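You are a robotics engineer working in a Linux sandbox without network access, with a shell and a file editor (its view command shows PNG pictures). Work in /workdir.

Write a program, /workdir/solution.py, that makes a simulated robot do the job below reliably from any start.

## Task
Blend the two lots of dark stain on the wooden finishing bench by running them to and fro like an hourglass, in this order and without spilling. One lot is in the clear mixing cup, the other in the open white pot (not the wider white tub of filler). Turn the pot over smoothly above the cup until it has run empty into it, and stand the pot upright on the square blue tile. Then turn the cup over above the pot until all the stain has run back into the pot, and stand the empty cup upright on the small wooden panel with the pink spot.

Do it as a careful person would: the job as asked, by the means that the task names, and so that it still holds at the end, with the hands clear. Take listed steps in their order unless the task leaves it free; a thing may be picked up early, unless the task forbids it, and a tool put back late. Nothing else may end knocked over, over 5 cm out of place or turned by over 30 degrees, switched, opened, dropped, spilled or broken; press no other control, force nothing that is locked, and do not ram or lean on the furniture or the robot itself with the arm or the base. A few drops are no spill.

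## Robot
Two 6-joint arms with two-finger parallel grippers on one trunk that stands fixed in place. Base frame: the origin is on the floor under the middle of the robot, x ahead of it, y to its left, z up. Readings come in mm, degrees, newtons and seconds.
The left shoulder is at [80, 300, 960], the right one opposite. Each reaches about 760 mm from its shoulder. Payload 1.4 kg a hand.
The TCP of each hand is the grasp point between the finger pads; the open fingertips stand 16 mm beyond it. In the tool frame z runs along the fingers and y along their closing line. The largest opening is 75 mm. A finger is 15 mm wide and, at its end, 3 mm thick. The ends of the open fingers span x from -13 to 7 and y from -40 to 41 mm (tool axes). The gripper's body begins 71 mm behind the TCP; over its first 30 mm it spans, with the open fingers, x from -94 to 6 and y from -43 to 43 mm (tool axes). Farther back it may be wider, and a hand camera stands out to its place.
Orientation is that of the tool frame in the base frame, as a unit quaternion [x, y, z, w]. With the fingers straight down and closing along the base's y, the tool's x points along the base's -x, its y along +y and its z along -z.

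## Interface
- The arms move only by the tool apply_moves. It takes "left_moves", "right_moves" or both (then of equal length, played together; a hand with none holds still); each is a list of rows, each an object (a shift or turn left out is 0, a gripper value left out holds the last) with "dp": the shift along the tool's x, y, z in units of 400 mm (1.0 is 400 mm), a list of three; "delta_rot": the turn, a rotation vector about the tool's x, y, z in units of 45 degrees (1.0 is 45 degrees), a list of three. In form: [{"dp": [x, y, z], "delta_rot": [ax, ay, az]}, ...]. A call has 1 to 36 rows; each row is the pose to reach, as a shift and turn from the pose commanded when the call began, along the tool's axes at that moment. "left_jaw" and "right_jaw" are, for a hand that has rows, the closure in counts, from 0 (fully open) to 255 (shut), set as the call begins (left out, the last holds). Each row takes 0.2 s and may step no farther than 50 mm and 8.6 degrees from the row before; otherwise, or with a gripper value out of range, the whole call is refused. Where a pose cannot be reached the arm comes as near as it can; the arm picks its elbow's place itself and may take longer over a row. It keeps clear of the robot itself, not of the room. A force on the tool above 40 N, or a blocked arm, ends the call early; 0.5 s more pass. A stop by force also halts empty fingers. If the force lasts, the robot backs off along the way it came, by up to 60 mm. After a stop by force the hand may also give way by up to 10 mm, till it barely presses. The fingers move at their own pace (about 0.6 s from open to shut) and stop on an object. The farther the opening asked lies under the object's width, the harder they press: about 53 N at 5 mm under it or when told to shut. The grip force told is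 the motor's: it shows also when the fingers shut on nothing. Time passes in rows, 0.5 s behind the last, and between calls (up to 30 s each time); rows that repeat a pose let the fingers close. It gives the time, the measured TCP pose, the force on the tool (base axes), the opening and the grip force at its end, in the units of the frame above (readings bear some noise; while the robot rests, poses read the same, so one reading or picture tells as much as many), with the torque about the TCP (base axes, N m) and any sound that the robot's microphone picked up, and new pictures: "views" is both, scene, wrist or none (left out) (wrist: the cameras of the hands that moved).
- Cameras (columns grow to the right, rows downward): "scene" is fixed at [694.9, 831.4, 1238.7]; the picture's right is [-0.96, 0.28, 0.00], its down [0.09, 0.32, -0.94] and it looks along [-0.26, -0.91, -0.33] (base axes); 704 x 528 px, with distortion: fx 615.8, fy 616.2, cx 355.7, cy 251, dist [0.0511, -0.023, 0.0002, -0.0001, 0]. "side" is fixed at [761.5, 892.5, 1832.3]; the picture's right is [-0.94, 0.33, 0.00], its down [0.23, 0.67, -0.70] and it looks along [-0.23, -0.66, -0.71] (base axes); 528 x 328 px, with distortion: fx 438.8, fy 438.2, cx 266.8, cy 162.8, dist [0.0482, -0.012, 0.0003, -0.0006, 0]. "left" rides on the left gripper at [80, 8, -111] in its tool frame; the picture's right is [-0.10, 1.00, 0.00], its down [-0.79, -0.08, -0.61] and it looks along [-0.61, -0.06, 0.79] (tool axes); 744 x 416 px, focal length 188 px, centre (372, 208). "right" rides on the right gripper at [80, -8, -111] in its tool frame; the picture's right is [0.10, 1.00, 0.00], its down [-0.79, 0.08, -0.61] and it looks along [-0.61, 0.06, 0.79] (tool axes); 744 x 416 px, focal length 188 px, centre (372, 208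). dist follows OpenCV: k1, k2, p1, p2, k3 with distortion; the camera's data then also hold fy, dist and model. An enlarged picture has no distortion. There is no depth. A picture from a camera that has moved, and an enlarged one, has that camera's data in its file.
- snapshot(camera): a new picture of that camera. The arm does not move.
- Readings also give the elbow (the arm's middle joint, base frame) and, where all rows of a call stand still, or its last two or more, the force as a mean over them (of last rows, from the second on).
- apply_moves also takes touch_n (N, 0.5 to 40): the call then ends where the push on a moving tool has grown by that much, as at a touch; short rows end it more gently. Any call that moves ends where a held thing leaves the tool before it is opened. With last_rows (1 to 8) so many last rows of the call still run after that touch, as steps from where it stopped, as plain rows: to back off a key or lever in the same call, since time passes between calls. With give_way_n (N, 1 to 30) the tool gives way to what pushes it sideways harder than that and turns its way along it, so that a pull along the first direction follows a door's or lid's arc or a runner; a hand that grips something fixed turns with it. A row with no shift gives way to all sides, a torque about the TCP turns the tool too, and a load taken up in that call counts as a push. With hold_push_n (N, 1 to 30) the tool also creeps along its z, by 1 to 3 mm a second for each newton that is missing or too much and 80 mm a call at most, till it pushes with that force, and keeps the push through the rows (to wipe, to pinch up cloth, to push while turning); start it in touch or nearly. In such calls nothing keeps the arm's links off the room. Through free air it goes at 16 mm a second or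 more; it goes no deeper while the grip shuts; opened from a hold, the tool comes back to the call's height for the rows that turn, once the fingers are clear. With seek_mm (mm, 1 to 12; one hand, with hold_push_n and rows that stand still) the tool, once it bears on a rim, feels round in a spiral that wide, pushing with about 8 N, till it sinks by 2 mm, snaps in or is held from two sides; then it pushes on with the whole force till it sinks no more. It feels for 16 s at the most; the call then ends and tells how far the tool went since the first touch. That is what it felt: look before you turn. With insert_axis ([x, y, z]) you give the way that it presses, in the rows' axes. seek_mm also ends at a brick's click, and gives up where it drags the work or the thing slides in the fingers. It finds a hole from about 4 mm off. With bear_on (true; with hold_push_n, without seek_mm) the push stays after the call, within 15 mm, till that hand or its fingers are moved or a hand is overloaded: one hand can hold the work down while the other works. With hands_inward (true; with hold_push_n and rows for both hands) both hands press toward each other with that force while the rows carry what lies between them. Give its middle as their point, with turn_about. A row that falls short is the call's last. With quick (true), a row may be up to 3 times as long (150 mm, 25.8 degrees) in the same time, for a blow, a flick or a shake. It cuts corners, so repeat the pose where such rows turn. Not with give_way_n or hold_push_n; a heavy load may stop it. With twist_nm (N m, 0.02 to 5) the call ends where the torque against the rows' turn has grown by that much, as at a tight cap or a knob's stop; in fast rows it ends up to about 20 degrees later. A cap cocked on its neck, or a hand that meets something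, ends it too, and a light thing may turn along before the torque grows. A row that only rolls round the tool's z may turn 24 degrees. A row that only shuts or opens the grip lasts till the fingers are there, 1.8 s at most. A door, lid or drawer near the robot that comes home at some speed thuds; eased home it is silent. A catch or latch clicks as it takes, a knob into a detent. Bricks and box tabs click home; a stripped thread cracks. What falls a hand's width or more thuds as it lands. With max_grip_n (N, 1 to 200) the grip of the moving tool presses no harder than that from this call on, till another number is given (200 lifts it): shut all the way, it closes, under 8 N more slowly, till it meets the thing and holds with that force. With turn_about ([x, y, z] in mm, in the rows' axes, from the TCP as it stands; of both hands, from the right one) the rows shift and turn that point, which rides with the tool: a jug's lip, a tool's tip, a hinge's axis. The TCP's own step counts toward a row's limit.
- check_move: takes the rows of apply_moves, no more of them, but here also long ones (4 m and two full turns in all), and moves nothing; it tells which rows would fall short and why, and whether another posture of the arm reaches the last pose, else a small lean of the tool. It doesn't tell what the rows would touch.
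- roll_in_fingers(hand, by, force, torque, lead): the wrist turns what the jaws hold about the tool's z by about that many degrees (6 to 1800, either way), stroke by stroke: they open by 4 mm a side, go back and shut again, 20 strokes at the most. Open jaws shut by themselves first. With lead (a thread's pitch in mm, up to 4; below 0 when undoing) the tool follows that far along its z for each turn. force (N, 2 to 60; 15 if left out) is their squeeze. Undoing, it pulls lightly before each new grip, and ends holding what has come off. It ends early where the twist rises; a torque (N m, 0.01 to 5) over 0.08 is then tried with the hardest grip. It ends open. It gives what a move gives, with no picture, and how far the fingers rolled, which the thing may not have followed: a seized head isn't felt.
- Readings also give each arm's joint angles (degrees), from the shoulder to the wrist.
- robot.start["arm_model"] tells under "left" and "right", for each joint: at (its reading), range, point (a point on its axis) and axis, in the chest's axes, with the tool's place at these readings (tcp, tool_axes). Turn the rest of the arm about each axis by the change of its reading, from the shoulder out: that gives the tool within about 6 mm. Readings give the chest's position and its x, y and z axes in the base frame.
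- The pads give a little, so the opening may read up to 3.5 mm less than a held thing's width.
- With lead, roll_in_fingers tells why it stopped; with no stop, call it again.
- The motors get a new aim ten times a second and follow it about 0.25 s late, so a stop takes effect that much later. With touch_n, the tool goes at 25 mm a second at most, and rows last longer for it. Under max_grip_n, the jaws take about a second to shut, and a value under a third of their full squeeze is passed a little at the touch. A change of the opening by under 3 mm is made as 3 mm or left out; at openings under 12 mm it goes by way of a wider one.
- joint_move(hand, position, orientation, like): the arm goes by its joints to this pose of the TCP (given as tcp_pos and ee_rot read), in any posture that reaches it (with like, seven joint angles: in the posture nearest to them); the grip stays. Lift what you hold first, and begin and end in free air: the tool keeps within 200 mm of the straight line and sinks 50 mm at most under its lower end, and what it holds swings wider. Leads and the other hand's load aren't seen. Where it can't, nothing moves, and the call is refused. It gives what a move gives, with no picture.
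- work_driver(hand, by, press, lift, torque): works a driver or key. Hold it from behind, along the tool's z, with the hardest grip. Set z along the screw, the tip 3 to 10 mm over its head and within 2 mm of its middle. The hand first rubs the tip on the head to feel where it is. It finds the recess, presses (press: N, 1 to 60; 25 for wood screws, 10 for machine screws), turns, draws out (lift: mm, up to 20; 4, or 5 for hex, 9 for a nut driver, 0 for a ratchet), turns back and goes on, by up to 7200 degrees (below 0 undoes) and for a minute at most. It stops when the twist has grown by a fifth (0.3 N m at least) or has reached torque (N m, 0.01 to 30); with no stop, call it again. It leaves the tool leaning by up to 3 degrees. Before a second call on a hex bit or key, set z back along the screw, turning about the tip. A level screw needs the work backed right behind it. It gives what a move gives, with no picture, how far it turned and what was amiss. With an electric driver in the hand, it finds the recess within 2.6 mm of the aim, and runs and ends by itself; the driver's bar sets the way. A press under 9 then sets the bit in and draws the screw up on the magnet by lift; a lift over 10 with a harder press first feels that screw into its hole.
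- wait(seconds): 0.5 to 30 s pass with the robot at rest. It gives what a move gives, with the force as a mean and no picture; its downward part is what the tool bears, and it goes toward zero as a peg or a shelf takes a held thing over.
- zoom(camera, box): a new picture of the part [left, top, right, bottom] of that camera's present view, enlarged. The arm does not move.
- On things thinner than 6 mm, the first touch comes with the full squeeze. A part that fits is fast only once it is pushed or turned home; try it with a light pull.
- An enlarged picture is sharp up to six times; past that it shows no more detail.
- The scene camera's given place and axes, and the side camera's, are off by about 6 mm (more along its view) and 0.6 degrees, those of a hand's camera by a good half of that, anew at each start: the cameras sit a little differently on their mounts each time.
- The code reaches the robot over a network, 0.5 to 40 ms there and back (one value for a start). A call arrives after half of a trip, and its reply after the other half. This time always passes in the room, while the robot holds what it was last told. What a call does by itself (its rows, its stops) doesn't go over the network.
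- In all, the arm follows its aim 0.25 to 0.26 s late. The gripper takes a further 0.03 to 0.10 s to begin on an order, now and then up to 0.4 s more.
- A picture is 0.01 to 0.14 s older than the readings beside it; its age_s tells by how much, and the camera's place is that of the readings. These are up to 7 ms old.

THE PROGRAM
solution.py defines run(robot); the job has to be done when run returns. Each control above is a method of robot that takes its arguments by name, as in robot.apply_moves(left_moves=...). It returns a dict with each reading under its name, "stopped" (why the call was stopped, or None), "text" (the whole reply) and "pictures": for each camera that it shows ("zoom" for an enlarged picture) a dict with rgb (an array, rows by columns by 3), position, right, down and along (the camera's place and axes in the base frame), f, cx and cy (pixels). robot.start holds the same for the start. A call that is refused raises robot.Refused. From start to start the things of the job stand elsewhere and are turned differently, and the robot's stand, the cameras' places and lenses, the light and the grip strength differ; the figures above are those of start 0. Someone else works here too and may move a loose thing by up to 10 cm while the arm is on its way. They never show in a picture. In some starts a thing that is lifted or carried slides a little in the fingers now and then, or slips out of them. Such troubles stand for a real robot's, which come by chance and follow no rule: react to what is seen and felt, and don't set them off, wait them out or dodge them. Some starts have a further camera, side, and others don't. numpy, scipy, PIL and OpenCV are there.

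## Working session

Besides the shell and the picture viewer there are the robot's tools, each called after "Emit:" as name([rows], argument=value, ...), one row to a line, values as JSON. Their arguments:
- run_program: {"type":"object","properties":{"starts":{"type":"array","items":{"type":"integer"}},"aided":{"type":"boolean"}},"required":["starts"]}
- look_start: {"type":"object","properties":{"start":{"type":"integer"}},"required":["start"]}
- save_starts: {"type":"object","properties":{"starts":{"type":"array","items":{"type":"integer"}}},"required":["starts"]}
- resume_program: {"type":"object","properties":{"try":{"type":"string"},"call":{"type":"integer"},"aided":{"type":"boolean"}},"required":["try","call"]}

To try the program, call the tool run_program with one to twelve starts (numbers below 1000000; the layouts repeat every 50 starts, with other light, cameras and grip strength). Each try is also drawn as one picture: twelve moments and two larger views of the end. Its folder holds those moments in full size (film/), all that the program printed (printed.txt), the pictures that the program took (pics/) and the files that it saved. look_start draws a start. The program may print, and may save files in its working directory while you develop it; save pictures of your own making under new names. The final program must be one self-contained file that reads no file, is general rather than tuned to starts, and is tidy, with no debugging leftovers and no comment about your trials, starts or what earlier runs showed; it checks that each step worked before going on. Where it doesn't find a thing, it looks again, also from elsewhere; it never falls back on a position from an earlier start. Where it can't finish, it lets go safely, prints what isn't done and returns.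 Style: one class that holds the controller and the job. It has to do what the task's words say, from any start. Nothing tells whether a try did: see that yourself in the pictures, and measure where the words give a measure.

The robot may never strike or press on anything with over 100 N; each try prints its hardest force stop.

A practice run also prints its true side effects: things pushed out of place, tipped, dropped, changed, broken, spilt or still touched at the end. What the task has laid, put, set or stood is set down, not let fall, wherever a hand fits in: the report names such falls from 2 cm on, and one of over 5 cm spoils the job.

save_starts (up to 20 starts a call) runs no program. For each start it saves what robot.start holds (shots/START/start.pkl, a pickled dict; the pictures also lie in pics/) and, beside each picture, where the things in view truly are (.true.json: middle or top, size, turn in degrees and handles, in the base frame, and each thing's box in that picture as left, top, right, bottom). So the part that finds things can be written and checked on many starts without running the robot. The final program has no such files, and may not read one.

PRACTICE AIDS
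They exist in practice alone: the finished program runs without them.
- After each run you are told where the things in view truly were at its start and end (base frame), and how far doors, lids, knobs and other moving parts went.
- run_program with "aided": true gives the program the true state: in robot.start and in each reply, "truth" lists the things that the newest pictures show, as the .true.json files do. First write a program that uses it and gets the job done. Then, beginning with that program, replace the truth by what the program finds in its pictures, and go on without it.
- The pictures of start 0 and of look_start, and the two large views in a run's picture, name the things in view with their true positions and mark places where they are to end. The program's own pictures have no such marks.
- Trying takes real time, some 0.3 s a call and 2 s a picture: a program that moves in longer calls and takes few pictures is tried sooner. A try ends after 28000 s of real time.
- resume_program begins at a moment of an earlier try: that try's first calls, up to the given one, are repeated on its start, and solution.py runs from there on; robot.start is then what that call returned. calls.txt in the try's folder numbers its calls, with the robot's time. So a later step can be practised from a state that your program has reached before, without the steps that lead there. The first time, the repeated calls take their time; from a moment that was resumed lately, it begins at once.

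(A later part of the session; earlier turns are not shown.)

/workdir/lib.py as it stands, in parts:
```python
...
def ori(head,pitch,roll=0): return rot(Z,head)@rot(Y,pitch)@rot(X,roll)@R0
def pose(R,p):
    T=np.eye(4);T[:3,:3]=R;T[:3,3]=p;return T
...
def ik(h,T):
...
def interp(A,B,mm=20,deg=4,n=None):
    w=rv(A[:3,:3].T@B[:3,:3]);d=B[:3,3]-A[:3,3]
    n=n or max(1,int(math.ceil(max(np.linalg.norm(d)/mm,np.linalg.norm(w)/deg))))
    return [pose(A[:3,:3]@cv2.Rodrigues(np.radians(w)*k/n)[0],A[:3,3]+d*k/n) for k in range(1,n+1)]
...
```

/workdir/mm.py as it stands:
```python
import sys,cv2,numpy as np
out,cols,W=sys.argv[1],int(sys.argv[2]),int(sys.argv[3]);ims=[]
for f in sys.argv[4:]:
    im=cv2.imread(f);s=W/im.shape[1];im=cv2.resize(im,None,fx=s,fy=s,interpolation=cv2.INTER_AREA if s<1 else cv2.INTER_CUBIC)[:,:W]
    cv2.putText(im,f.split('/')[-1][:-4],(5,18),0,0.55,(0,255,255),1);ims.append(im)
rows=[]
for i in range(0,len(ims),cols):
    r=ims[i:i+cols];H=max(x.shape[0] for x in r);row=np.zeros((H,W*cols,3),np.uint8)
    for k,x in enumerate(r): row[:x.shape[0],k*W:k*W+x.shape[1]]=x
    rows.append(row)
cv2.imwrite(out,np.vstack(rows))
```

Emit:
run_program(starts=[2,6,9,10,11,14,16,19,24,26,27,29], aided=true)

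```text
start 2: the program ran to its end; ended at 3 s after 6 calls; force stops 0; side effects: none; picture: runs/009_start2/film.png
truly, at the start (base frame, mm): stain pot middle [714.0, 69.0, 900.0], turned 85.0 degrees; mixing cup middle [599.0, 169.0, 895.0], turned -99.0 degrees; wall tile middle [565.0, -100.0, 853.0], turned -9.0 degrees; filled panel middle [650.0, 325.0, 859.0], turned -90.0 degrees; spray can middle [610.0, -330.0, 933.0], turned 90.0 degrees; spray can button middle [610.0, -330.0, 1027.0], slid to -0.0 (shut 0.0, open 4.0); filler tub middle [610.0, 485.0, 900.0], turned -90.0 degrees; painted slat middle [770.0, 445.0, 860.0], turned -90.0 degrees; sanding drawer middle [694.0, -140.0, 663.0], slid to 0.0 (shut 0.0, open 360.0); mixer speed dial middle [710.0, 605.0, 905.0], turned to 0.0 degrees (shut 0.0, open 160.0); wax tin middle [830.0, 225.0, 864.0], turned -90.0 degrees
truly, at the end (base frame, mm): stain pot middle [714.0, 69.0, 900.0], turned 85.0 degrees; mixing cup middle [599.0, 169.0, 895.0], turned -99.0 degrees; wall tile middle [565.0, -100.0, 853.0], turned -9.0 degrees; filled panel middle [650.0, 325.0, 859.0], turned -90.0 degrees; spray can button middle [610.0, -330.0, 1027.0], slid to -0.0 (shut 0.0, open 4.0); spray can middle [610.0, -330.0, 933.0], turned 90.0 degrees; filler tub middle [610.0, 485.0, 900.0], turned -90.0 degrees; painted slat middle [770.0, 445.0, 860.0], turned -90.0 degrees
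truly, parts that move: spray can button slides from 0 (shut) to 4 (open) mm: -0 at the start, -0 to -0 on the way, -0 at the end; sanding drawer slides from 0 (shut) to 360 (open) mm: 0 at the start, 0 to 0 on the way, 0 at the end; mixer speed dial turns from 0 (shut) to 160 (open) degrees: 0 at the start, 0 to 0 on the way, 0 at the end

start 6: the program ran to its end; ended at 3 s after 6 calls; force stops 0; side effects: none; picture: runs/009_start6/film.png
truly, at the start (base frame, mm): stain pot middle [579.0, -90.0, 900.0], turned 141.0 degrees; mixing cup middle [530.0, 102.0, 895.0], turned -180.0 degrees; wall tile middle [565.0, -246.0, 853.0], turned 159.0 degrees; filled panel middle [555.0, 262.0, 859.0], turned 95.0 degrees; spray can middle [560.0, -380.0, 933.0], turned 90.0 degrees; filler tub middle [560.0, 427.0, 900.0], turned -90.0 degrees; spray can button middle [560.0, -380.0, 1027.0], slid to -0.0 (shut 0.0, open 4.0); painted slat middle [720.0, 387.0, 860.0], turned -90.0 degrees; sanding drawer middle [644.0, -190.0, 663.0], slid to 0.0 (shut 0.0, open 360.0); mixer speed dial middle [660.0, 555.0, 905.0], turned to 0.0 degrees (shut 0.0, open 160.0); wax tin middle [780.0, 167.0, 864.0], turned -90.0 degrees; painted slat middle [810.0, 387.0, 860.0], turned -90.0 degrees; primer dish middle [800.0, -133.0, 873.0], turned -180.0 degrees
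truly, at the end (base frame, mm): stain pot middle [579.0, -90.0, 900.0], turned 141.0 degrees; mixing cup middle [530.0, 102.0, 895.0], turned -180.0 degrees; wall tile middle [565.0, -246.0, 853.0], turned 159.0 degrees; filled panel middle [555.0, 262.0, 859.0], turned 95.0 degrees; spray can button middle [560.0, -380.0, 1027.0], slid to -0.0 (shut 0.0, open 4.0); spray can middle [560.0, -380.0, 933.0], turned 90.0 degrees; filler tub middle [560.0, 427.0, 900.0], turned -90.0 degrees; painted slat middle [720.0, 387.0, 860.0], turned -90.0 degrees; mixer speed dial middle [660.0, 555.0, 905.0], turned to 0.0 degrees (shut 0.0, open 160.0)
truly, parts that move: spray can button slides from 0 (shut) to 4 (open) mm: -0 at the start, -0 to -0 on the way, -0 at the end; sanding drawer slides from 0 (shut) to 360 (open) mm: 0 at the start, 0 to 0 on the way, 0 at the end; mixer speed dial turns from 0 (shut) to 160 (open) degrees: 0 at the start, 0 to 0 on the way, 0 at the end

start 9: the program ran to its end; ended at 3 s after 6 calls; force stops 0; side effects: none; picture: runs/009_start9/film.png
truly, at the start (base frame, mm): stain pot middle [677.0, -22.0, 900.0], turned 162.0 degrees; mixing cup middle [578.0, 105.0, 895.0], turned -22.0 degrees; wall tile middle [631.0, -206.0, 853.0], turned 129.0 degrees; filled panel middle [682.0, 290.0, 859.0], turned -90.0 degrees; spray can middle [610.0, -330.0, 933.0], turned 90.0 degrees; spray can button middle [610.0, -330.0, 1028.0], slid to -0.0 (shut 0.0, open 4.0); filler tub middle [642.0, 450.0, 900.0], turned -90.0 degrees; sanding drawer middle [694.0, -140.0, 663.0], slid to 0.0 (shut 0.0, open 360.0); painted slat middle [802.0, 410.0, 860.0], turned -90.0 degrees; mixer speed dial middle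 [710.0, 605.0, 905.0], turned to 0.0 degrees (shut 0.0, open 160.0)
truly, at the end (base frame, mm): stain pot middle [677.0, -22.0, 900.0], turned 162.0 degrees; mixing cup middle [578.0, 105.0, 895.0], turned -22.0 degrees; wall tile middle [631.0, -206.0, 853.0], turned 129.0 degrees; filled panel middle [682.0, 290.0, 859.0], turned -90.0 degrees; spray can button middle [610.0, -330.0, 1028.0], slid to -0.0 (shut 0.0, open 4.0); spray can middle [610.0, -330.0, 933.0], turned 90.0 degrees; filler tub middle [642.0, 450.0, 900.0], turned -90.0 degrees
truly, parts that move: spray can button slides from 0 (shut) to 4 (open) mm: -0 at the start, -0 to -0 on the way, -0 at the end; sanding drawer slides from 0 (shut) to 360 (open) mm: 0 at the start, 0 to 0 on the way, 0 at the end; mixer speed dial turns from 0 (shut) to 160 (open) degrees: 0 at the start, 0 to 0 on the way, 0 at the end

start 10: the program ran to its end; ended at 3 s after 6 calls; force stops 0; side effects: none; picture: runs/009_start10/film.png
truly, at the start (base frame, mm): stain pot middle [519.0, 63.0, 900.0], turned 149.0 degrees; mixing cup middle [650.0, 180.0, 895.0], turned -94.0 degrees; wall tile middle [522.0, -215.0, 853.0], turned 169.0 degrees; filled panel middle [549.0, 339.0, 859.0], turned -87.0 degrees; spray can middle [560.0, -330.0, 933.0], turned 90.0 degrees; spray can button middle [560.0, -330.0, 1027.0], slid to -0.0 (shut 0.0, open 4.0); filler tub middle [560.0, 511.0, 900.0], turned -90.0 degrees; sanding drawer middle [644.0, -140.0, 663.0], slid to 0.0 (shut 0.0, open 360.0); painted slat middle [720.0, 470.0, 860.0], turned -90.0 degrees; wax tin middle [780.0, 251.0, 864.0], turned -90.0 degrees; oil dish middle [800.0, 111.0, 873.0], turned -180.0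 degrees; painted slat middle [810.0, 470.0, 860.0], turned -90.0 degrees
truly, at the end (base frame, mm): stain pot middle [519.0, 63.0, 900.0], turned 149.0 degrees; mixing cup middle [650.0, 180.0, 895.0], turned -94.0 degrees; wall tile middle [522.0, -215.0, 853.0], turned 169.0 degrees; filled panel middle [549.0, 339.0, 859.0], turned -87.0 degrees; spray can button middle [560.0, -330.0, 1027.0], slid to -0.0 (shut 0.0, open 4.0); spray can middle [560.0, -330.0, 933.0], turned 90.0 degrees; filler tub middle [560.0, 511.0, 900.0], turned -90.0 degrees; painted slat middle [720.0, 470.0, 860.0], turned -90.0 degrees; mixer speed dial middle [660.0, 605.0, 905.0], turned to 0.0 degrees (shut 0.0, open 160.0); wax tin middle [780.0, 251.0, 864.0], turned -90.0 degrees
truly, parts that move: spray can button slides from 0 (shut) to 4 (open) mm: -0 at the start, -0 to -0 on the way, -0 at the end; sanding drawer slides from 0 (shut) to 360 (open) mm: 0 at the start, 0 to 0 on the way, 0 at the end; mixer speed dial turns from 0 (shut) to 160 (open) degrees: 0 at the start, 0 to 0 on the way, 0 at the end

start 11: the program ran to its end; ended at 3 s after 6 calls; force stops 0; side effects: none; picture: runs/009_start11/film.png
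truly, at the start (base frame, mm): stain pot middle [528.0, -39.0, 900.0], turned -23.0 degrees; mixing cup middle [629.0, 112.0, 895.0], turned -53.0 degrees; wall tile middle [664.0, -182.0, 853.0], turned 1.0 degrees; filled panel middle [585.0, 254.0, 859.0], turned -10.0 degrees; spray can middle [560.0, -280.0, 933.0], turned 90.0 degrees; spray can button middle [560.0, -280.0, 1027.0], slid to -0.0 (shut 0.0, open 4.0); filler tub middle [560.0, 453.0, 900.0], turned -90.0 degrees; painted slat middle [720.0, 413.0, 860.0], turned -90.0 degrees; sanding drawer middle [644.0, -90.0, 663.0], slid to 0.0 (shut 0.0, open 360.0); wax tin middle [780.0, 193.0, 864.0], turned -90.0 degrees; painted slat middle [810.0, 413.0, 860.0], turned -90.0 degrees; mixer speed dial middle [660.0, 655.0, 905.0], turned to 0.0 degrees (shut 0.0, open 160.0); primer dish middle [800.0, -107.0, 873.0], turned -180.0 degrees
truly, at the end (base frame, mm): stain pot middle [528.0, -39.0, 900.0], turned -23.0 degrees; mixing cup middle [629.0, 112.0, 895.0], turned -53.0 degrees; wall tile middle [664.0, -182.0, 853.0], turned 1.0 degrees; filled panel middle [585.0, 254.0, 859.0], turned -10.0 degrees; spray can button middle [560.0, -280.0, 1027.0], slid to -0.0 (shut 0.0, open 4.0); spray can middle [560.0, -280.0, 933.0], turned 90.0 degrees; filler tub middle [560.0, 453.0, 900.0], turned -90.0 degrees; painted slat middle [720.0, 413.0, 860.0], turned -90.0 degrees; wax tin middle [780.0, 193.0, 864.0], turned -90.0 degrees
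truly, parts that move: spray can button slides from 0 (shut) to 4 (open) mm: -0 at the start, -0 to -0 on the way, -0 at the end; sanding drawer slides from 0 (shut) to 360 (open) mm: 0 at the start, 0 to 0 on the way, 0 at the end; mixer speed dial turns from 0 (shut) to 160 (open) degrees: 0 at the start, 0 to 0 on the way, 0 at the end

start 14: the program ran to its end; ended at 3 s after 6 calls; force stops 0; side effects: none; picture: runs/009_start14/film.png
truly, at the start (base frame, mm): stain pot middle [527.0, 16.0, 900.0], turned 57.0 degrees; mixing cup middle [579.0, 159.0, 895.0], turned 48.0 degrees; wall tile middle [601.0, -113.0, 853.0], turned -4.0 degrees; filled panel middle [549.0, 332.0, 859.0], turned -177.0 degrees; spray can middle [560.0, -330.0, 933.0], turned 90.0 degrees; spray can button middle [560.0, -330.0, 1027.0], slid to -0.0 (shut 0.0, open 4.0); filler tub middle [560.0, 494.0, 900.0], turned -90.0 degrees; painted slat middle [720.0, 454.0, 860.0], turned -90.0 degrees; sanding drawer middle [644.0, -140.0, 663.0], slid to 0.0 (shut 0.0, open 360.0); wax tin middle [780.0, 234.0, 864.0], turned -90.0 degrees; mixer speed dial middle [660.0, 605.0, 905.0], turned to 0.0 degrees (shut 0.0, open 160.0); painted slat middle [810.0, 454.0, 860.0], turned -90.0 degrees; paint brush middle [840.0, -290.0, 858.0], turned 0.0 degrees
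truly, at the end (base frame, mm): stain pot middle [527.0, 16.0, 900.0], turned 57.0 degrees; mixing cup middle [579.0, 159.0, 895.0], turned 48.0 degrees; wall tile middle [601.0, -113.0, 853.0], turned -4.0 degrees; filled panel middle [549.0, 332.0, 859.0], turned -177.0 degrees; spray can button middle [560.0, -330.0, 1027.0], slid to -0.0 (shut 0.0, open 4.0); spray can middle [560.0, -330.0, 933.0], turned 90.0 degrees; filler tub middle [560.0, 494.0, 900.0], turned -90.0 degrees; painted slat middle [720.0, 454.0, 860.0], turned -90.0 degrees; mixer speed dial middle [660.0, 605.0, 905.0], turned to 0.0 degrees (shut 0.0, open 160.0); wax tin middle [780.0, 234.0, 864.0], turned -90.0 degrees
truly, parts that move: spray can button slides from 0 (shut) to 4 (open) mm: -0 at the start, -0 to -0 on the way, -0 at the end; sanding drawer slides from 0 (shut) to 360 (open) mm: 0 at the start, 0 to 0 on the way, 0 at the end; mixer speed dial turns from 0 (shut) to 160 (open) degrees: 0 at the start, 0 to 0 on the way, 0 at the end

start 16: the program ran to its end; ended at 3 s after 6 calls; force stops 0; side effects: none; picture: runs/009_start16/film.png
truly, at the start (base frame, mm): stain pot middle [613.0, 45.0, 900.0], turned -145.0 degrees; mixing cup middle [684.0, 170.0, 895.0], turned 173.0 degrees; wall tile middle [682.0, -120.0, 853.0], turned -141.0 degrees; filled panel middle [624.0, 308.0, 859.0], turned -12.0 degrees; spray can middle [610.0, -330.0, 933.0], turned 90.0 degrees; spray can button middle [610.0, -330.0, 1027.0], slid to -0.0 (shut 0.0, open 4.0); filler tub middle [610.0, 483.0, 900.0], turned -90.0 degrees; painted slat middle [770.0, 443.0, 860.0], turned -90.0 degrees; sanding drawer middle [694.0, -140.0, 663.0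], slid to 0.0 (shut 0.0, open 360.0); mixer speed dial middle [710.0, 605.0, 905.0], turned to 0.0 degrees (shut 0.0, open 160.0); wax tin middle [830.0, 223.0, 864.0], turned -90.0 degrees
truly, at the end (base frame, mm): stain pot middle [613.0, 45.0, 900.0], turned -145.0 degrees; mixing cup middle [684.0, 170.0, 895.0], turned 173.0 degrees; wall tile middle [682.0, -120.0, 853.0], turned -141.0 degrees; filled panel middle [624.0, 308.0, 859.0], turned -12.0 degrees; spray can button middle [610.0, -330.0, 1027.0], slid to -0.0 (shut 0.0, open 4.0); spray can middle [610.0, -330.0, 933.0], turned 90.0 degrees; filler tub middle [610.0, 483.0, 900.0], turned -90.0 degrees; painted slat middle [770.0, 443.0, 860.0], turned -90.0 degrees
truly, parts that move: spray can button slides from 0 (shut) to 4 (open) mm: -0 at the start, -0 to -0 on the way, -0 at the end; sanding drawer slides from 0 (shut) to 360 (open) mm: 0 at the start, 0 to 0 on the way, 0 at the end; mixer speed dial turns from 0 (shut) to 160 (open) degrees: 0 at the start, 0 to 0 on the way, 0 at the end

start 19: the program ran to its end; ended at 3 s after 6 calls; force stops 0; side effects: none; picture: runs/009_start19/film.png
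truly, at the start (base frame, mm): stain pot middle [570.0, 14.0, 900.0], turned -16.0 degrees; mixing cup middle [702.0, 86.0, 895.0], turned -70.0 degrees; wall tile middle [600.0, -221.0, 853.0], turned -61.0 degrees; filled panel middle [628.0, 278.0, 859.0], turned 162.0 degrees; spray can middle [610.0, -380.0, 933.0], turned 90.0 degrees; filler tub middle [610.0, 435.0, 900.0], turned -90.0 degrees; spray can button middle [610.0, -380.0, 1028.0], slid to -0.0 (shut 0.0, open 4.0); painted slat middle [770.0, 395.0, 860.0], turned -90.0 degrees; sanding drawer middle [694.0, -190.0, 663.0], slid to 0.0 (shut 0.0, open 360.0); mixer speed dial middle [710.0, 555.0, 905.0], turned to 0.0 degrees (shut 0.0, open 160.0)
truly, at the end (base frame, mm): stain pot middle [570.0, 14.0, 900.0], turned -16.0 degrees; mixing cup middle [702.0, 86.0, 895.0], turned -70.0 degrees; wall tile middle [600.0, -221.0, 853.0], turned -61.0 degrees; filled panel middle [628.0, 278.0, 859.0], turned 162.0 degrees; spray can button middle [610.0, -380.0, 1028.0], slid to -0.0 (shut 0.0, open 4.0); spray can middle [610.0, -380.0, 933.0], turned 90.0 degrees; filler tub middle [610.0, 435.0, 900.0], turned -90.0 degrees; mixer speed dial middle [710.0, 555.0, 905.0], turned to 0.0 degrees (shut 0.0, open 160.0); painted slat middle [770.0, 395.0, 860.0], turned -90.0 degrees
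truly, parts that move: spray can button slides from 0 (shut) to 4 (open) mm: -0 at the start, -0 to -0 on the way, -0 at the end; sanding drawer slides from 0 (shut) to 360 (open) mm: 0 at the start, 0 to 0 on the way, 0 at the end; mixer speed dial turns from 0 (shut) to 160 (open) degrees: 0 at the start, 0 to 0 on the way, 0 at the end

start 24: the program ran to its end; ended at 3 s after 6 calls; force stops 0; side effects: none; picture: runs/009_start24/film.png
truly, at the start (base frame, mm): stain pot middle [706.0, -81.0, 900.0], turned 99.0 degrees; mixing cup middle [651.0, 38.0, 895.0], turned 169.0 degrees; wall tile middle [646.0, -242.0, 853.0], turned -18.0 degrees; filled panel middle [609.0, 202.0, 859.0], turned -172.0 degrees; filler tub middle [610.0, 373.0, 900.0], turned -90.0 degrees; spray can middle [610.0, -380.0, 933.0], turned 90.0 degrees; spray can button middle [610.0, -380.0, 1027.0], slid to -0.0 (shut 0.0, open 4.0); painted slat middle [770.0, 333.0, 860.0], turned -90.0 degrees; sanding drawer middle [694.0, -190.0, 663.0], slid to 0.0 (shut 0.0, open 360.0); mixer speed dial middle [710.0, 555.0, 905.0], turned to 0.0 degrees (shut 0.0, open 160.0)
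truly, at the end (base frame, mm): stain pot middle [706.0, -81.0, 900.0], turned 99.0 degrees; mixing cup middle [651.0, 38.0, 895.0], turned 169.0 degrees; wall tile middle [646.0, -242.0, 853.0], turned -18.0 degrees; filled panel middle [609.0, 202.0, 859.0], turned -172.0 degrees; spray can button middle [610.0, -380.0, 1027.0], slid to -0.0 (shut 0.0, open 4.0); spray can middle [610.0, -380.0, 933.0], turned 90.0 degrees; filler tub middle [610.0, 373.0, 900.0], turned -90.0 degrees; painted slat middle [770.0, 333.0, 860.0], turned -90.0 degrees; mixer speed dial middle [710.0, 555.0, 905.0], turned to 0.0 degrees (shut 0.0, open 160.0)
truly, parts that move: spray can button slides from 0 (shut) to 4 (open) mm: -0 at the start, -0 to -0 on the way, -0 at the end; sanding drawer slides from 0 (shut) to 360 (open) mm: 0 at the start, 0 to 0 on the way, 0 at the end; mixer speed dial turns from 0 (shut) to 160 (open) degrees: 0 at the start, 0 to 0 on the way, 0 at the end

start 26: the program ran to its end; ended at 3 s after 6 calls; force stops 0; side effects: none; picture: runs/009_start26/film.png
truly, at the start (base frame, mm): stain pot middle [700.0, -60.0, 900.0], turned -92.0 degrees; mixing cup middle [691.0, 131.0, 895.0], turned -28.0 degrees; wall tile middle [582.0, -147.0, 853.0], turned -99.0 degrees; filled panel middle [583.0, 319.0, 859.0], turned -90.0 degrees; spray can middle [610.0, -330.0, 933.0], turned 90.0 degrees; spray can button middle [610.0, -330.0, 1027.0], slid to -0.0 (shut 0.0, open 4.0); filler tub middle [610.0, 477.0, 900.0], turned -90.0 degrees; painted slat middle [770.0, 437.0, 860.0], turned -90.0 degrees; sanding drawer middle [694.0, -140.0, 663.0], slid to 0.0 (shut 0.0, open 360.0); mixer speed dial middle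 [710.0, 605.0, 905.0], turned to 0.0 degrees (shut 0.0, open 160.0); wax tin middle [830.0, 217.0, 864.0], turned -90.0 degrees
truly, at the end (base frame, mm): stain pot middle [700.0, -60.0, 900.0], turned -92.0 degrees; mixing cup middle [691.0, 131.0, 895.0], turned -28.0 degrees; wall tile middle [582.0, -147.0, 853.0], turned -99.0 degrees; filled panel middle [583.0, 319.0, 859.0], turned -90.0 degrees; spray can button middle [610.0, -330.0, 1027.0], slid to -0.0 (shut 0.0, open 4.0); spray can middle [610.0, -330.0, 933.0], turned 90.0 degrees; filler tub middle [610.0, 477.0, 900.0], turned -90.0 degrees; painted slat middle [770.0, 437.0, 860.0], turned -90.0 degrees
truly, parts that move: spray can button slides from 0 (shut) to 4 (open) mm: -0 at the start, -0 to -0 on the way, -0 at the end; sanding drawer slides from 0 (shut) to 360 (open) mm: 0 at the start, 0 to 0 on the way, 0 at the end; mixer speed dial turns from 0 (shut) to 160 (open) degrees: 0 at the start, 0 to 0 on the way, 0 at the end

start 27: the program ran to its end; ended at 3 s after 6 calls; force stops 0; side effects: none; picture: runs/009_start27/film.png
truly, at the start (base frame, mm): stain pot middle [602.0, 31.0, 900.0], turned 179.0 degrees; mixing cup middle [533.0, 202.0, 895.0], turned 163.0 degrees; wall tile middle [579.0, -175.0, 853.0], turned -81.0 degrees; filled panel middle [600.0, 379.0, 859.0], turned -90.0 degrees; spray can middle [560.0, -280.0, 933.0], turned 90.0 degrees; spray can button middle [560.0, -280.0, 1027.0], slid to -0.0 (shut 0.0, open 4.0); filler tub middle [560.0, 539.0, 900.0], turned -90.0 degrees; painted slat middle [720.0, 499.0, 860.0], turned -90.0 degrees; wax tin middle [780.0, 279.0, 864.0], turned -90.0 degrees; sanding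 drawer middle [644.0, -90.0, 663.0], slid to 0.0 (shut 0.0, open 360.0); oil dish middle [800.0, 139.0, 873.0], turned -180.0 degrees; mixer speed dial middle [660.0, 655.0, 905.0], turned to 0.0 degrees (shut 0.0, open 160.0)
truly, at the end (base frame, mm): stain pot middle [602.0, 31.0, 900.0], turned 179.0 degrees; mixing cup middle [533.0, 202.0, 895.0], turned 163.0 degrees; wall tile middle [579.0, -175.0, 853.0], turned -81.0 degrees; filled panel middle [600.0, 379.0, 859.0], turned -90.0 degrees; spray can button middle [560.0, -280.0, 1027.0], slid to -0.0 (shut 0.0, open 4.0); spray can middle [560.0, -280.0, 933.0], turned 90.0 degrees; filler tub middle [560.0, 539.0, 900.0], turned -90.0 degrees; painted slat middle [720.0, 499.0, 860.0], turned -90.0 degrees; wax tin middle [780.0, 279.0, 864.0], turned -90.0 degrees
truly, parts that move: spray can button slides from 0 (shut) to 4 (open) mm: -0 at the start, -0 to -0 on the way, -0 at the end; sanding drawer slides from 0 (shut) to 360 (open) mm: 0 at the start, 0 to 0 on the way, 0 at the end; mixer speed dial turns from 0 (shut) to 160 (open) degrees: 0 at the start, 0 to 0 on the way, 0 at the end

start 29: the program ran to its end; ended at 3 s after 6 calls; force stops 0; side effects: none; picture: runs/009_start29/film.png
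truly, at the start (base frame, mm): stain pot middle [612.0, 14.0, 900.0], turned 164.0 degrees; mixing cup middle [747.0, 20.0, 895.0], turned -154.0 degrees; wall tile middle [581.0, -220.0, 853.0], turned 93.0 degrees; filled panel middle [671.0, 264.0, 859.0], turned 0.0 degrees; spray can middle [610.0, -330.0, 933.0], turned 90.0 degrees; spray can button middle [610.0, -330.0, 1027.0], slid to -0.0 (shut 0.0, open 4.0); filler tub middle [647.0, 450.0, 900.0], turned -90.0 degrees; sanding drawer middle [694.0, -140.0, 663.0], slid to 0.0 (shut 0.0, open 360.0); painted slat middle [807.0, 410.0, 860.0], turned -90.0 degrees; mixer speed dial middle [710.0, 605.0, 905.0], turned to 0.0 degrees (shut 0.0, open 160.0)
truly, at the end (base frame, mm): stain pot middle [612.0, 14.0, 900.0], turned 164.0 degrees; mixing cup middle [747.0, 20.0, 895.0], turned -154.0 degrees; wall tile middle [581.0, -220.0, 853.0], turned 93.0 degrees; filled panel middle [671.0, 264.0, 859.0], turned 0.0 degrees; spray can button middle [610.0, -330.0, 1027.0], slid to -0.0 (shut 0.0, open 4.0); spray can middle [610.0, -330.0, 933.0], turned 90.0 degrees; filler tub middle [647.0, 450.0, 900.0], turned -90.0 degrees
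truly, parts that move: spray can button slides from 0 (shut) to 4 (open) mm: -0 at the start, -0 to -0 on the way, -0 at the end; sanding drawer slides from 0 (shut) to 360 (open) mm: 0 at the start, 0 to 0 on the way, 0 at the end; mixer speed dial turns from 0 (shut) to 160 (open) degrees: 0 at the start, 0 to 0 on the way, 0 at the end
```

```bash
cd /workdir
ls runs/009_start2/pics; python3 mm.py v/s.png 2 700 runs/009_start29/pics/00[1-9]_*.png runs/009_start11/pics/00[1-9]_{left,right}.png
```

```text
000_left.json
000_left.png
000_right.json
000_right.png
000_scene.json
000_scene.png
000_side.json
000_side.png
003_scene.json
003_scene.png
004_right.json
004_right.png
005_left.json
005_left.png
006_side.json
006_side.png
```

View /workdir/v/s.png

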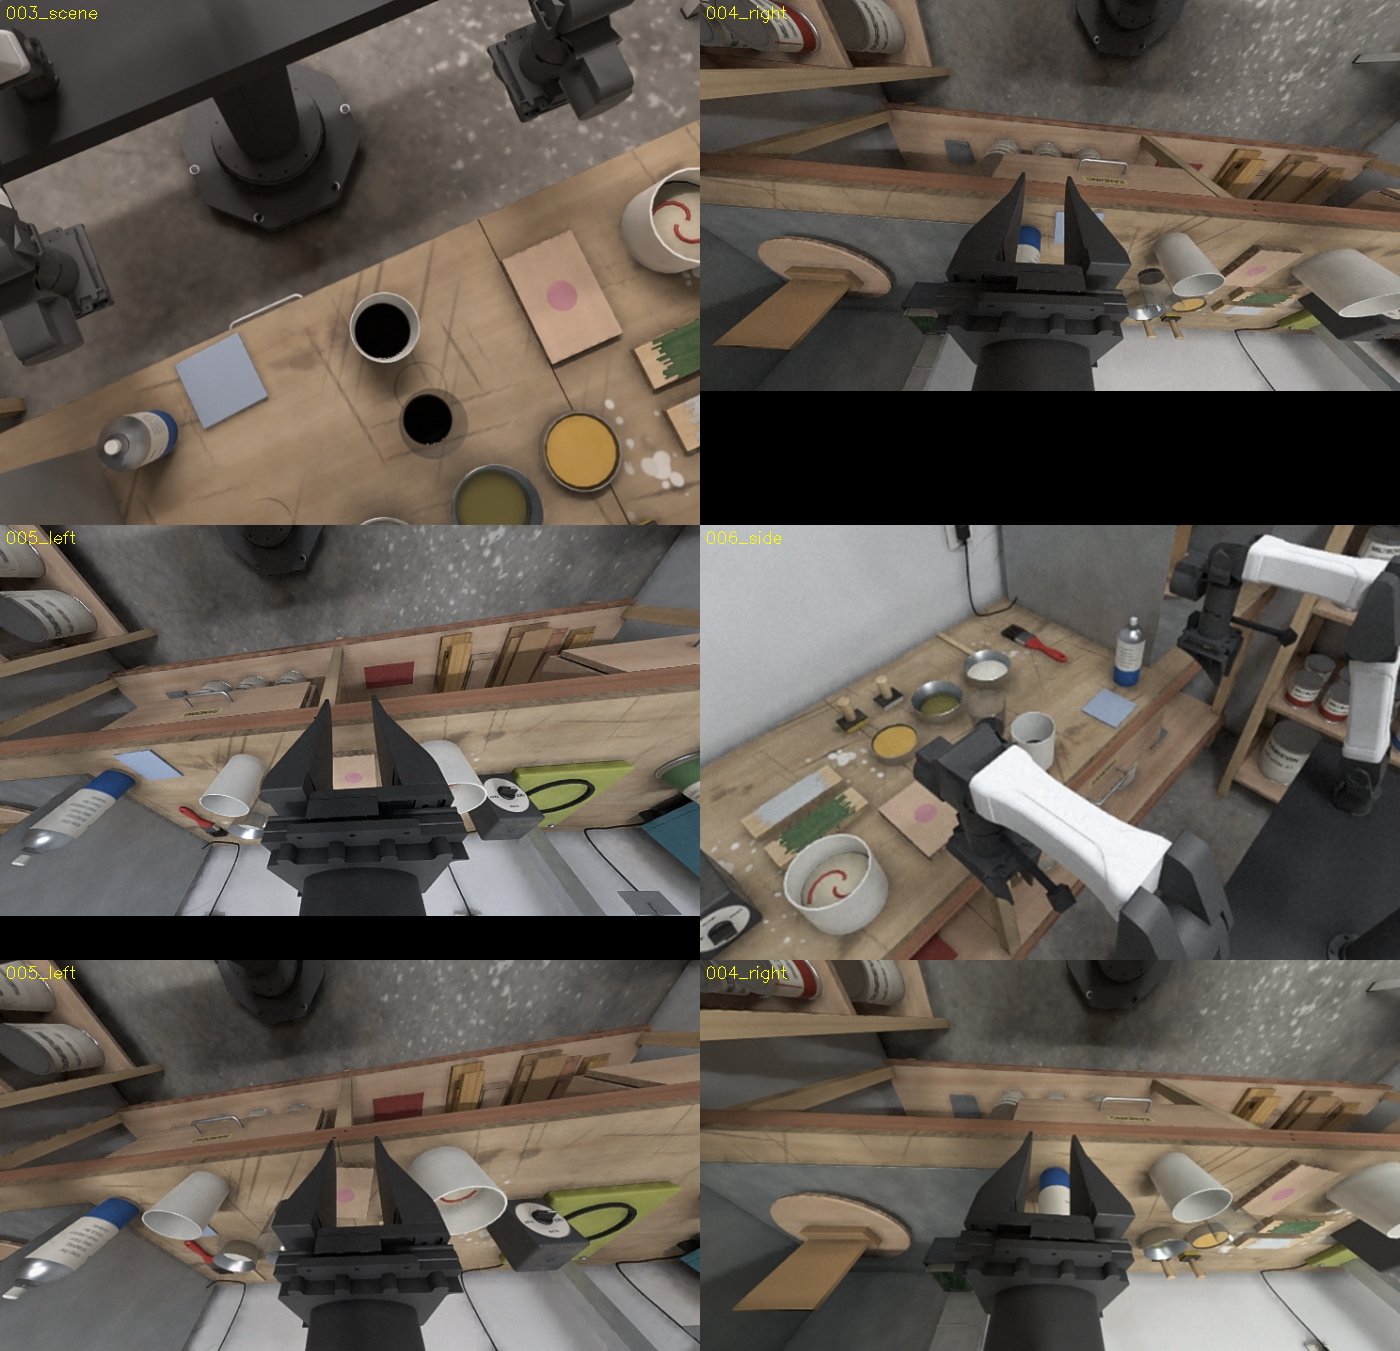

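```bash
cd /workdir && cat runs/009_start11/printed.txt runs/009_start11/calls.txt; python3 -c "
from lib import *
r,p,t=pickle.load(open('runs/009_start11/survey.pkl','rb'));print(r['text'])
A=pose(ori(0,90),[370,300,1040]);B=pose(ori(-30,55),[420,300,1150])
for T in interp(pose(ori(0,90),[397,300,885]),A,30,5)+interp(A,B,30,5): print(T[:3,3],ik('left',T))
"
```

```text
1 1.8 s apply_moves
2 2.8 s wait
3 2.8 s snapshot
4 2.8 s snapshot
5 2.8 s snapshot
6 2.9 s snapshot
clock: 2.8
left_tcp_pos: [373.6, 300.9, 1013.5]
left_ee_rot: [0.003, 1.0, 0.004, -0.009]
left_force: [0.1, 0.2, -1.7]
left_mean force: [0.41, 0.04, -1.73]
left_ft_torque: [0.04, -0.02, 0.0]
left_width: 33.6
left_grasp_force: 0.1
left_joint angles: [0.1, 20.8, 0.0, 72.4, 87.7, 90.5, -0.3]
left_elbow: [174.1, 299.9, 1207.1]
right_tcp_pos: [373.6, -301.3, 1014.1]
right_ee_rot: [-0.001, 1.0, -0.003, -0.007]
right_force: [0.7, -0.4, -1.9]
right_mean force: [1.27, -0.51, -1.05]
right_ft_torque: [-0.02, -0.02, 0.03]
right_width: 33.3
right_grasp_force: 0.1
right_joint angles: [0.0, 20.7, 0.0, 72.4, 87.8, 90.4, -0.2]
right_elbow: [173.1, -300.0, 1207.1]
chest position: [0.0, 0.0, 959.9]
chest axes: [[1.0, 0.0, 0.0], [0.0, 1.0, 0.0], [0.0, 0.0, 1.0]]
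[392.5 300.  910.8] [-0.  24.4 90.6 65.  90.  -0. ]
[388.  300.  936.7] [-0.  22.5 87.3 70.1 90.  -0. ]
[383.5 300.  962.5] [-0.  21.2 83.4 75.5 90.  -0. ]
[379.  300.  988.3] [-0.  20.3 78.7 81.  90.  -0. ]
[ 374.5  300.  1014.2] [-0.  20.1 73.1 86.9 90.  -0. ]
[ 370.  300. 1040.] [-0.  20.5 66.4 93.1 90.  -0. ]
[ 375.  300. 1051.] [-0.1 19.2 65.1 92.3 89.  -3. ]
[ 380.  300. 1062.] [-0.3 18.  63.7 91.6 87.8 -6. ]
[ 385.  300. 1073.] [-0.6 16.9 62.4 90.8 86.4 -9.1]
[ 390.  300. 1084.] [ -1.   15.8  61.   89.9  84.8 -12.1]
[ 395.  300. 1095.] [ -1.5  14.9  59.7  89.1  83.  -15.2]
[ 400.  300. 1106.] [ -2.1  14.2  58.4  88.3  80.9 -18.2]
[ 405.  300. 1117.] [ -2.8  13.5  57.   87.5  78.6 -21.3]
[ 410.  300. 1128.] [ -3.6  13.   55.6  86.7  76.2 -24.3]
[ 415.  300. 1139.] [ -4.5  12.6  54.1  86.   73.5 -27.3]
[ 420.  300. 1150.] [ -5.5  12.4  52.6  85.3  70.5 -30.3]
```

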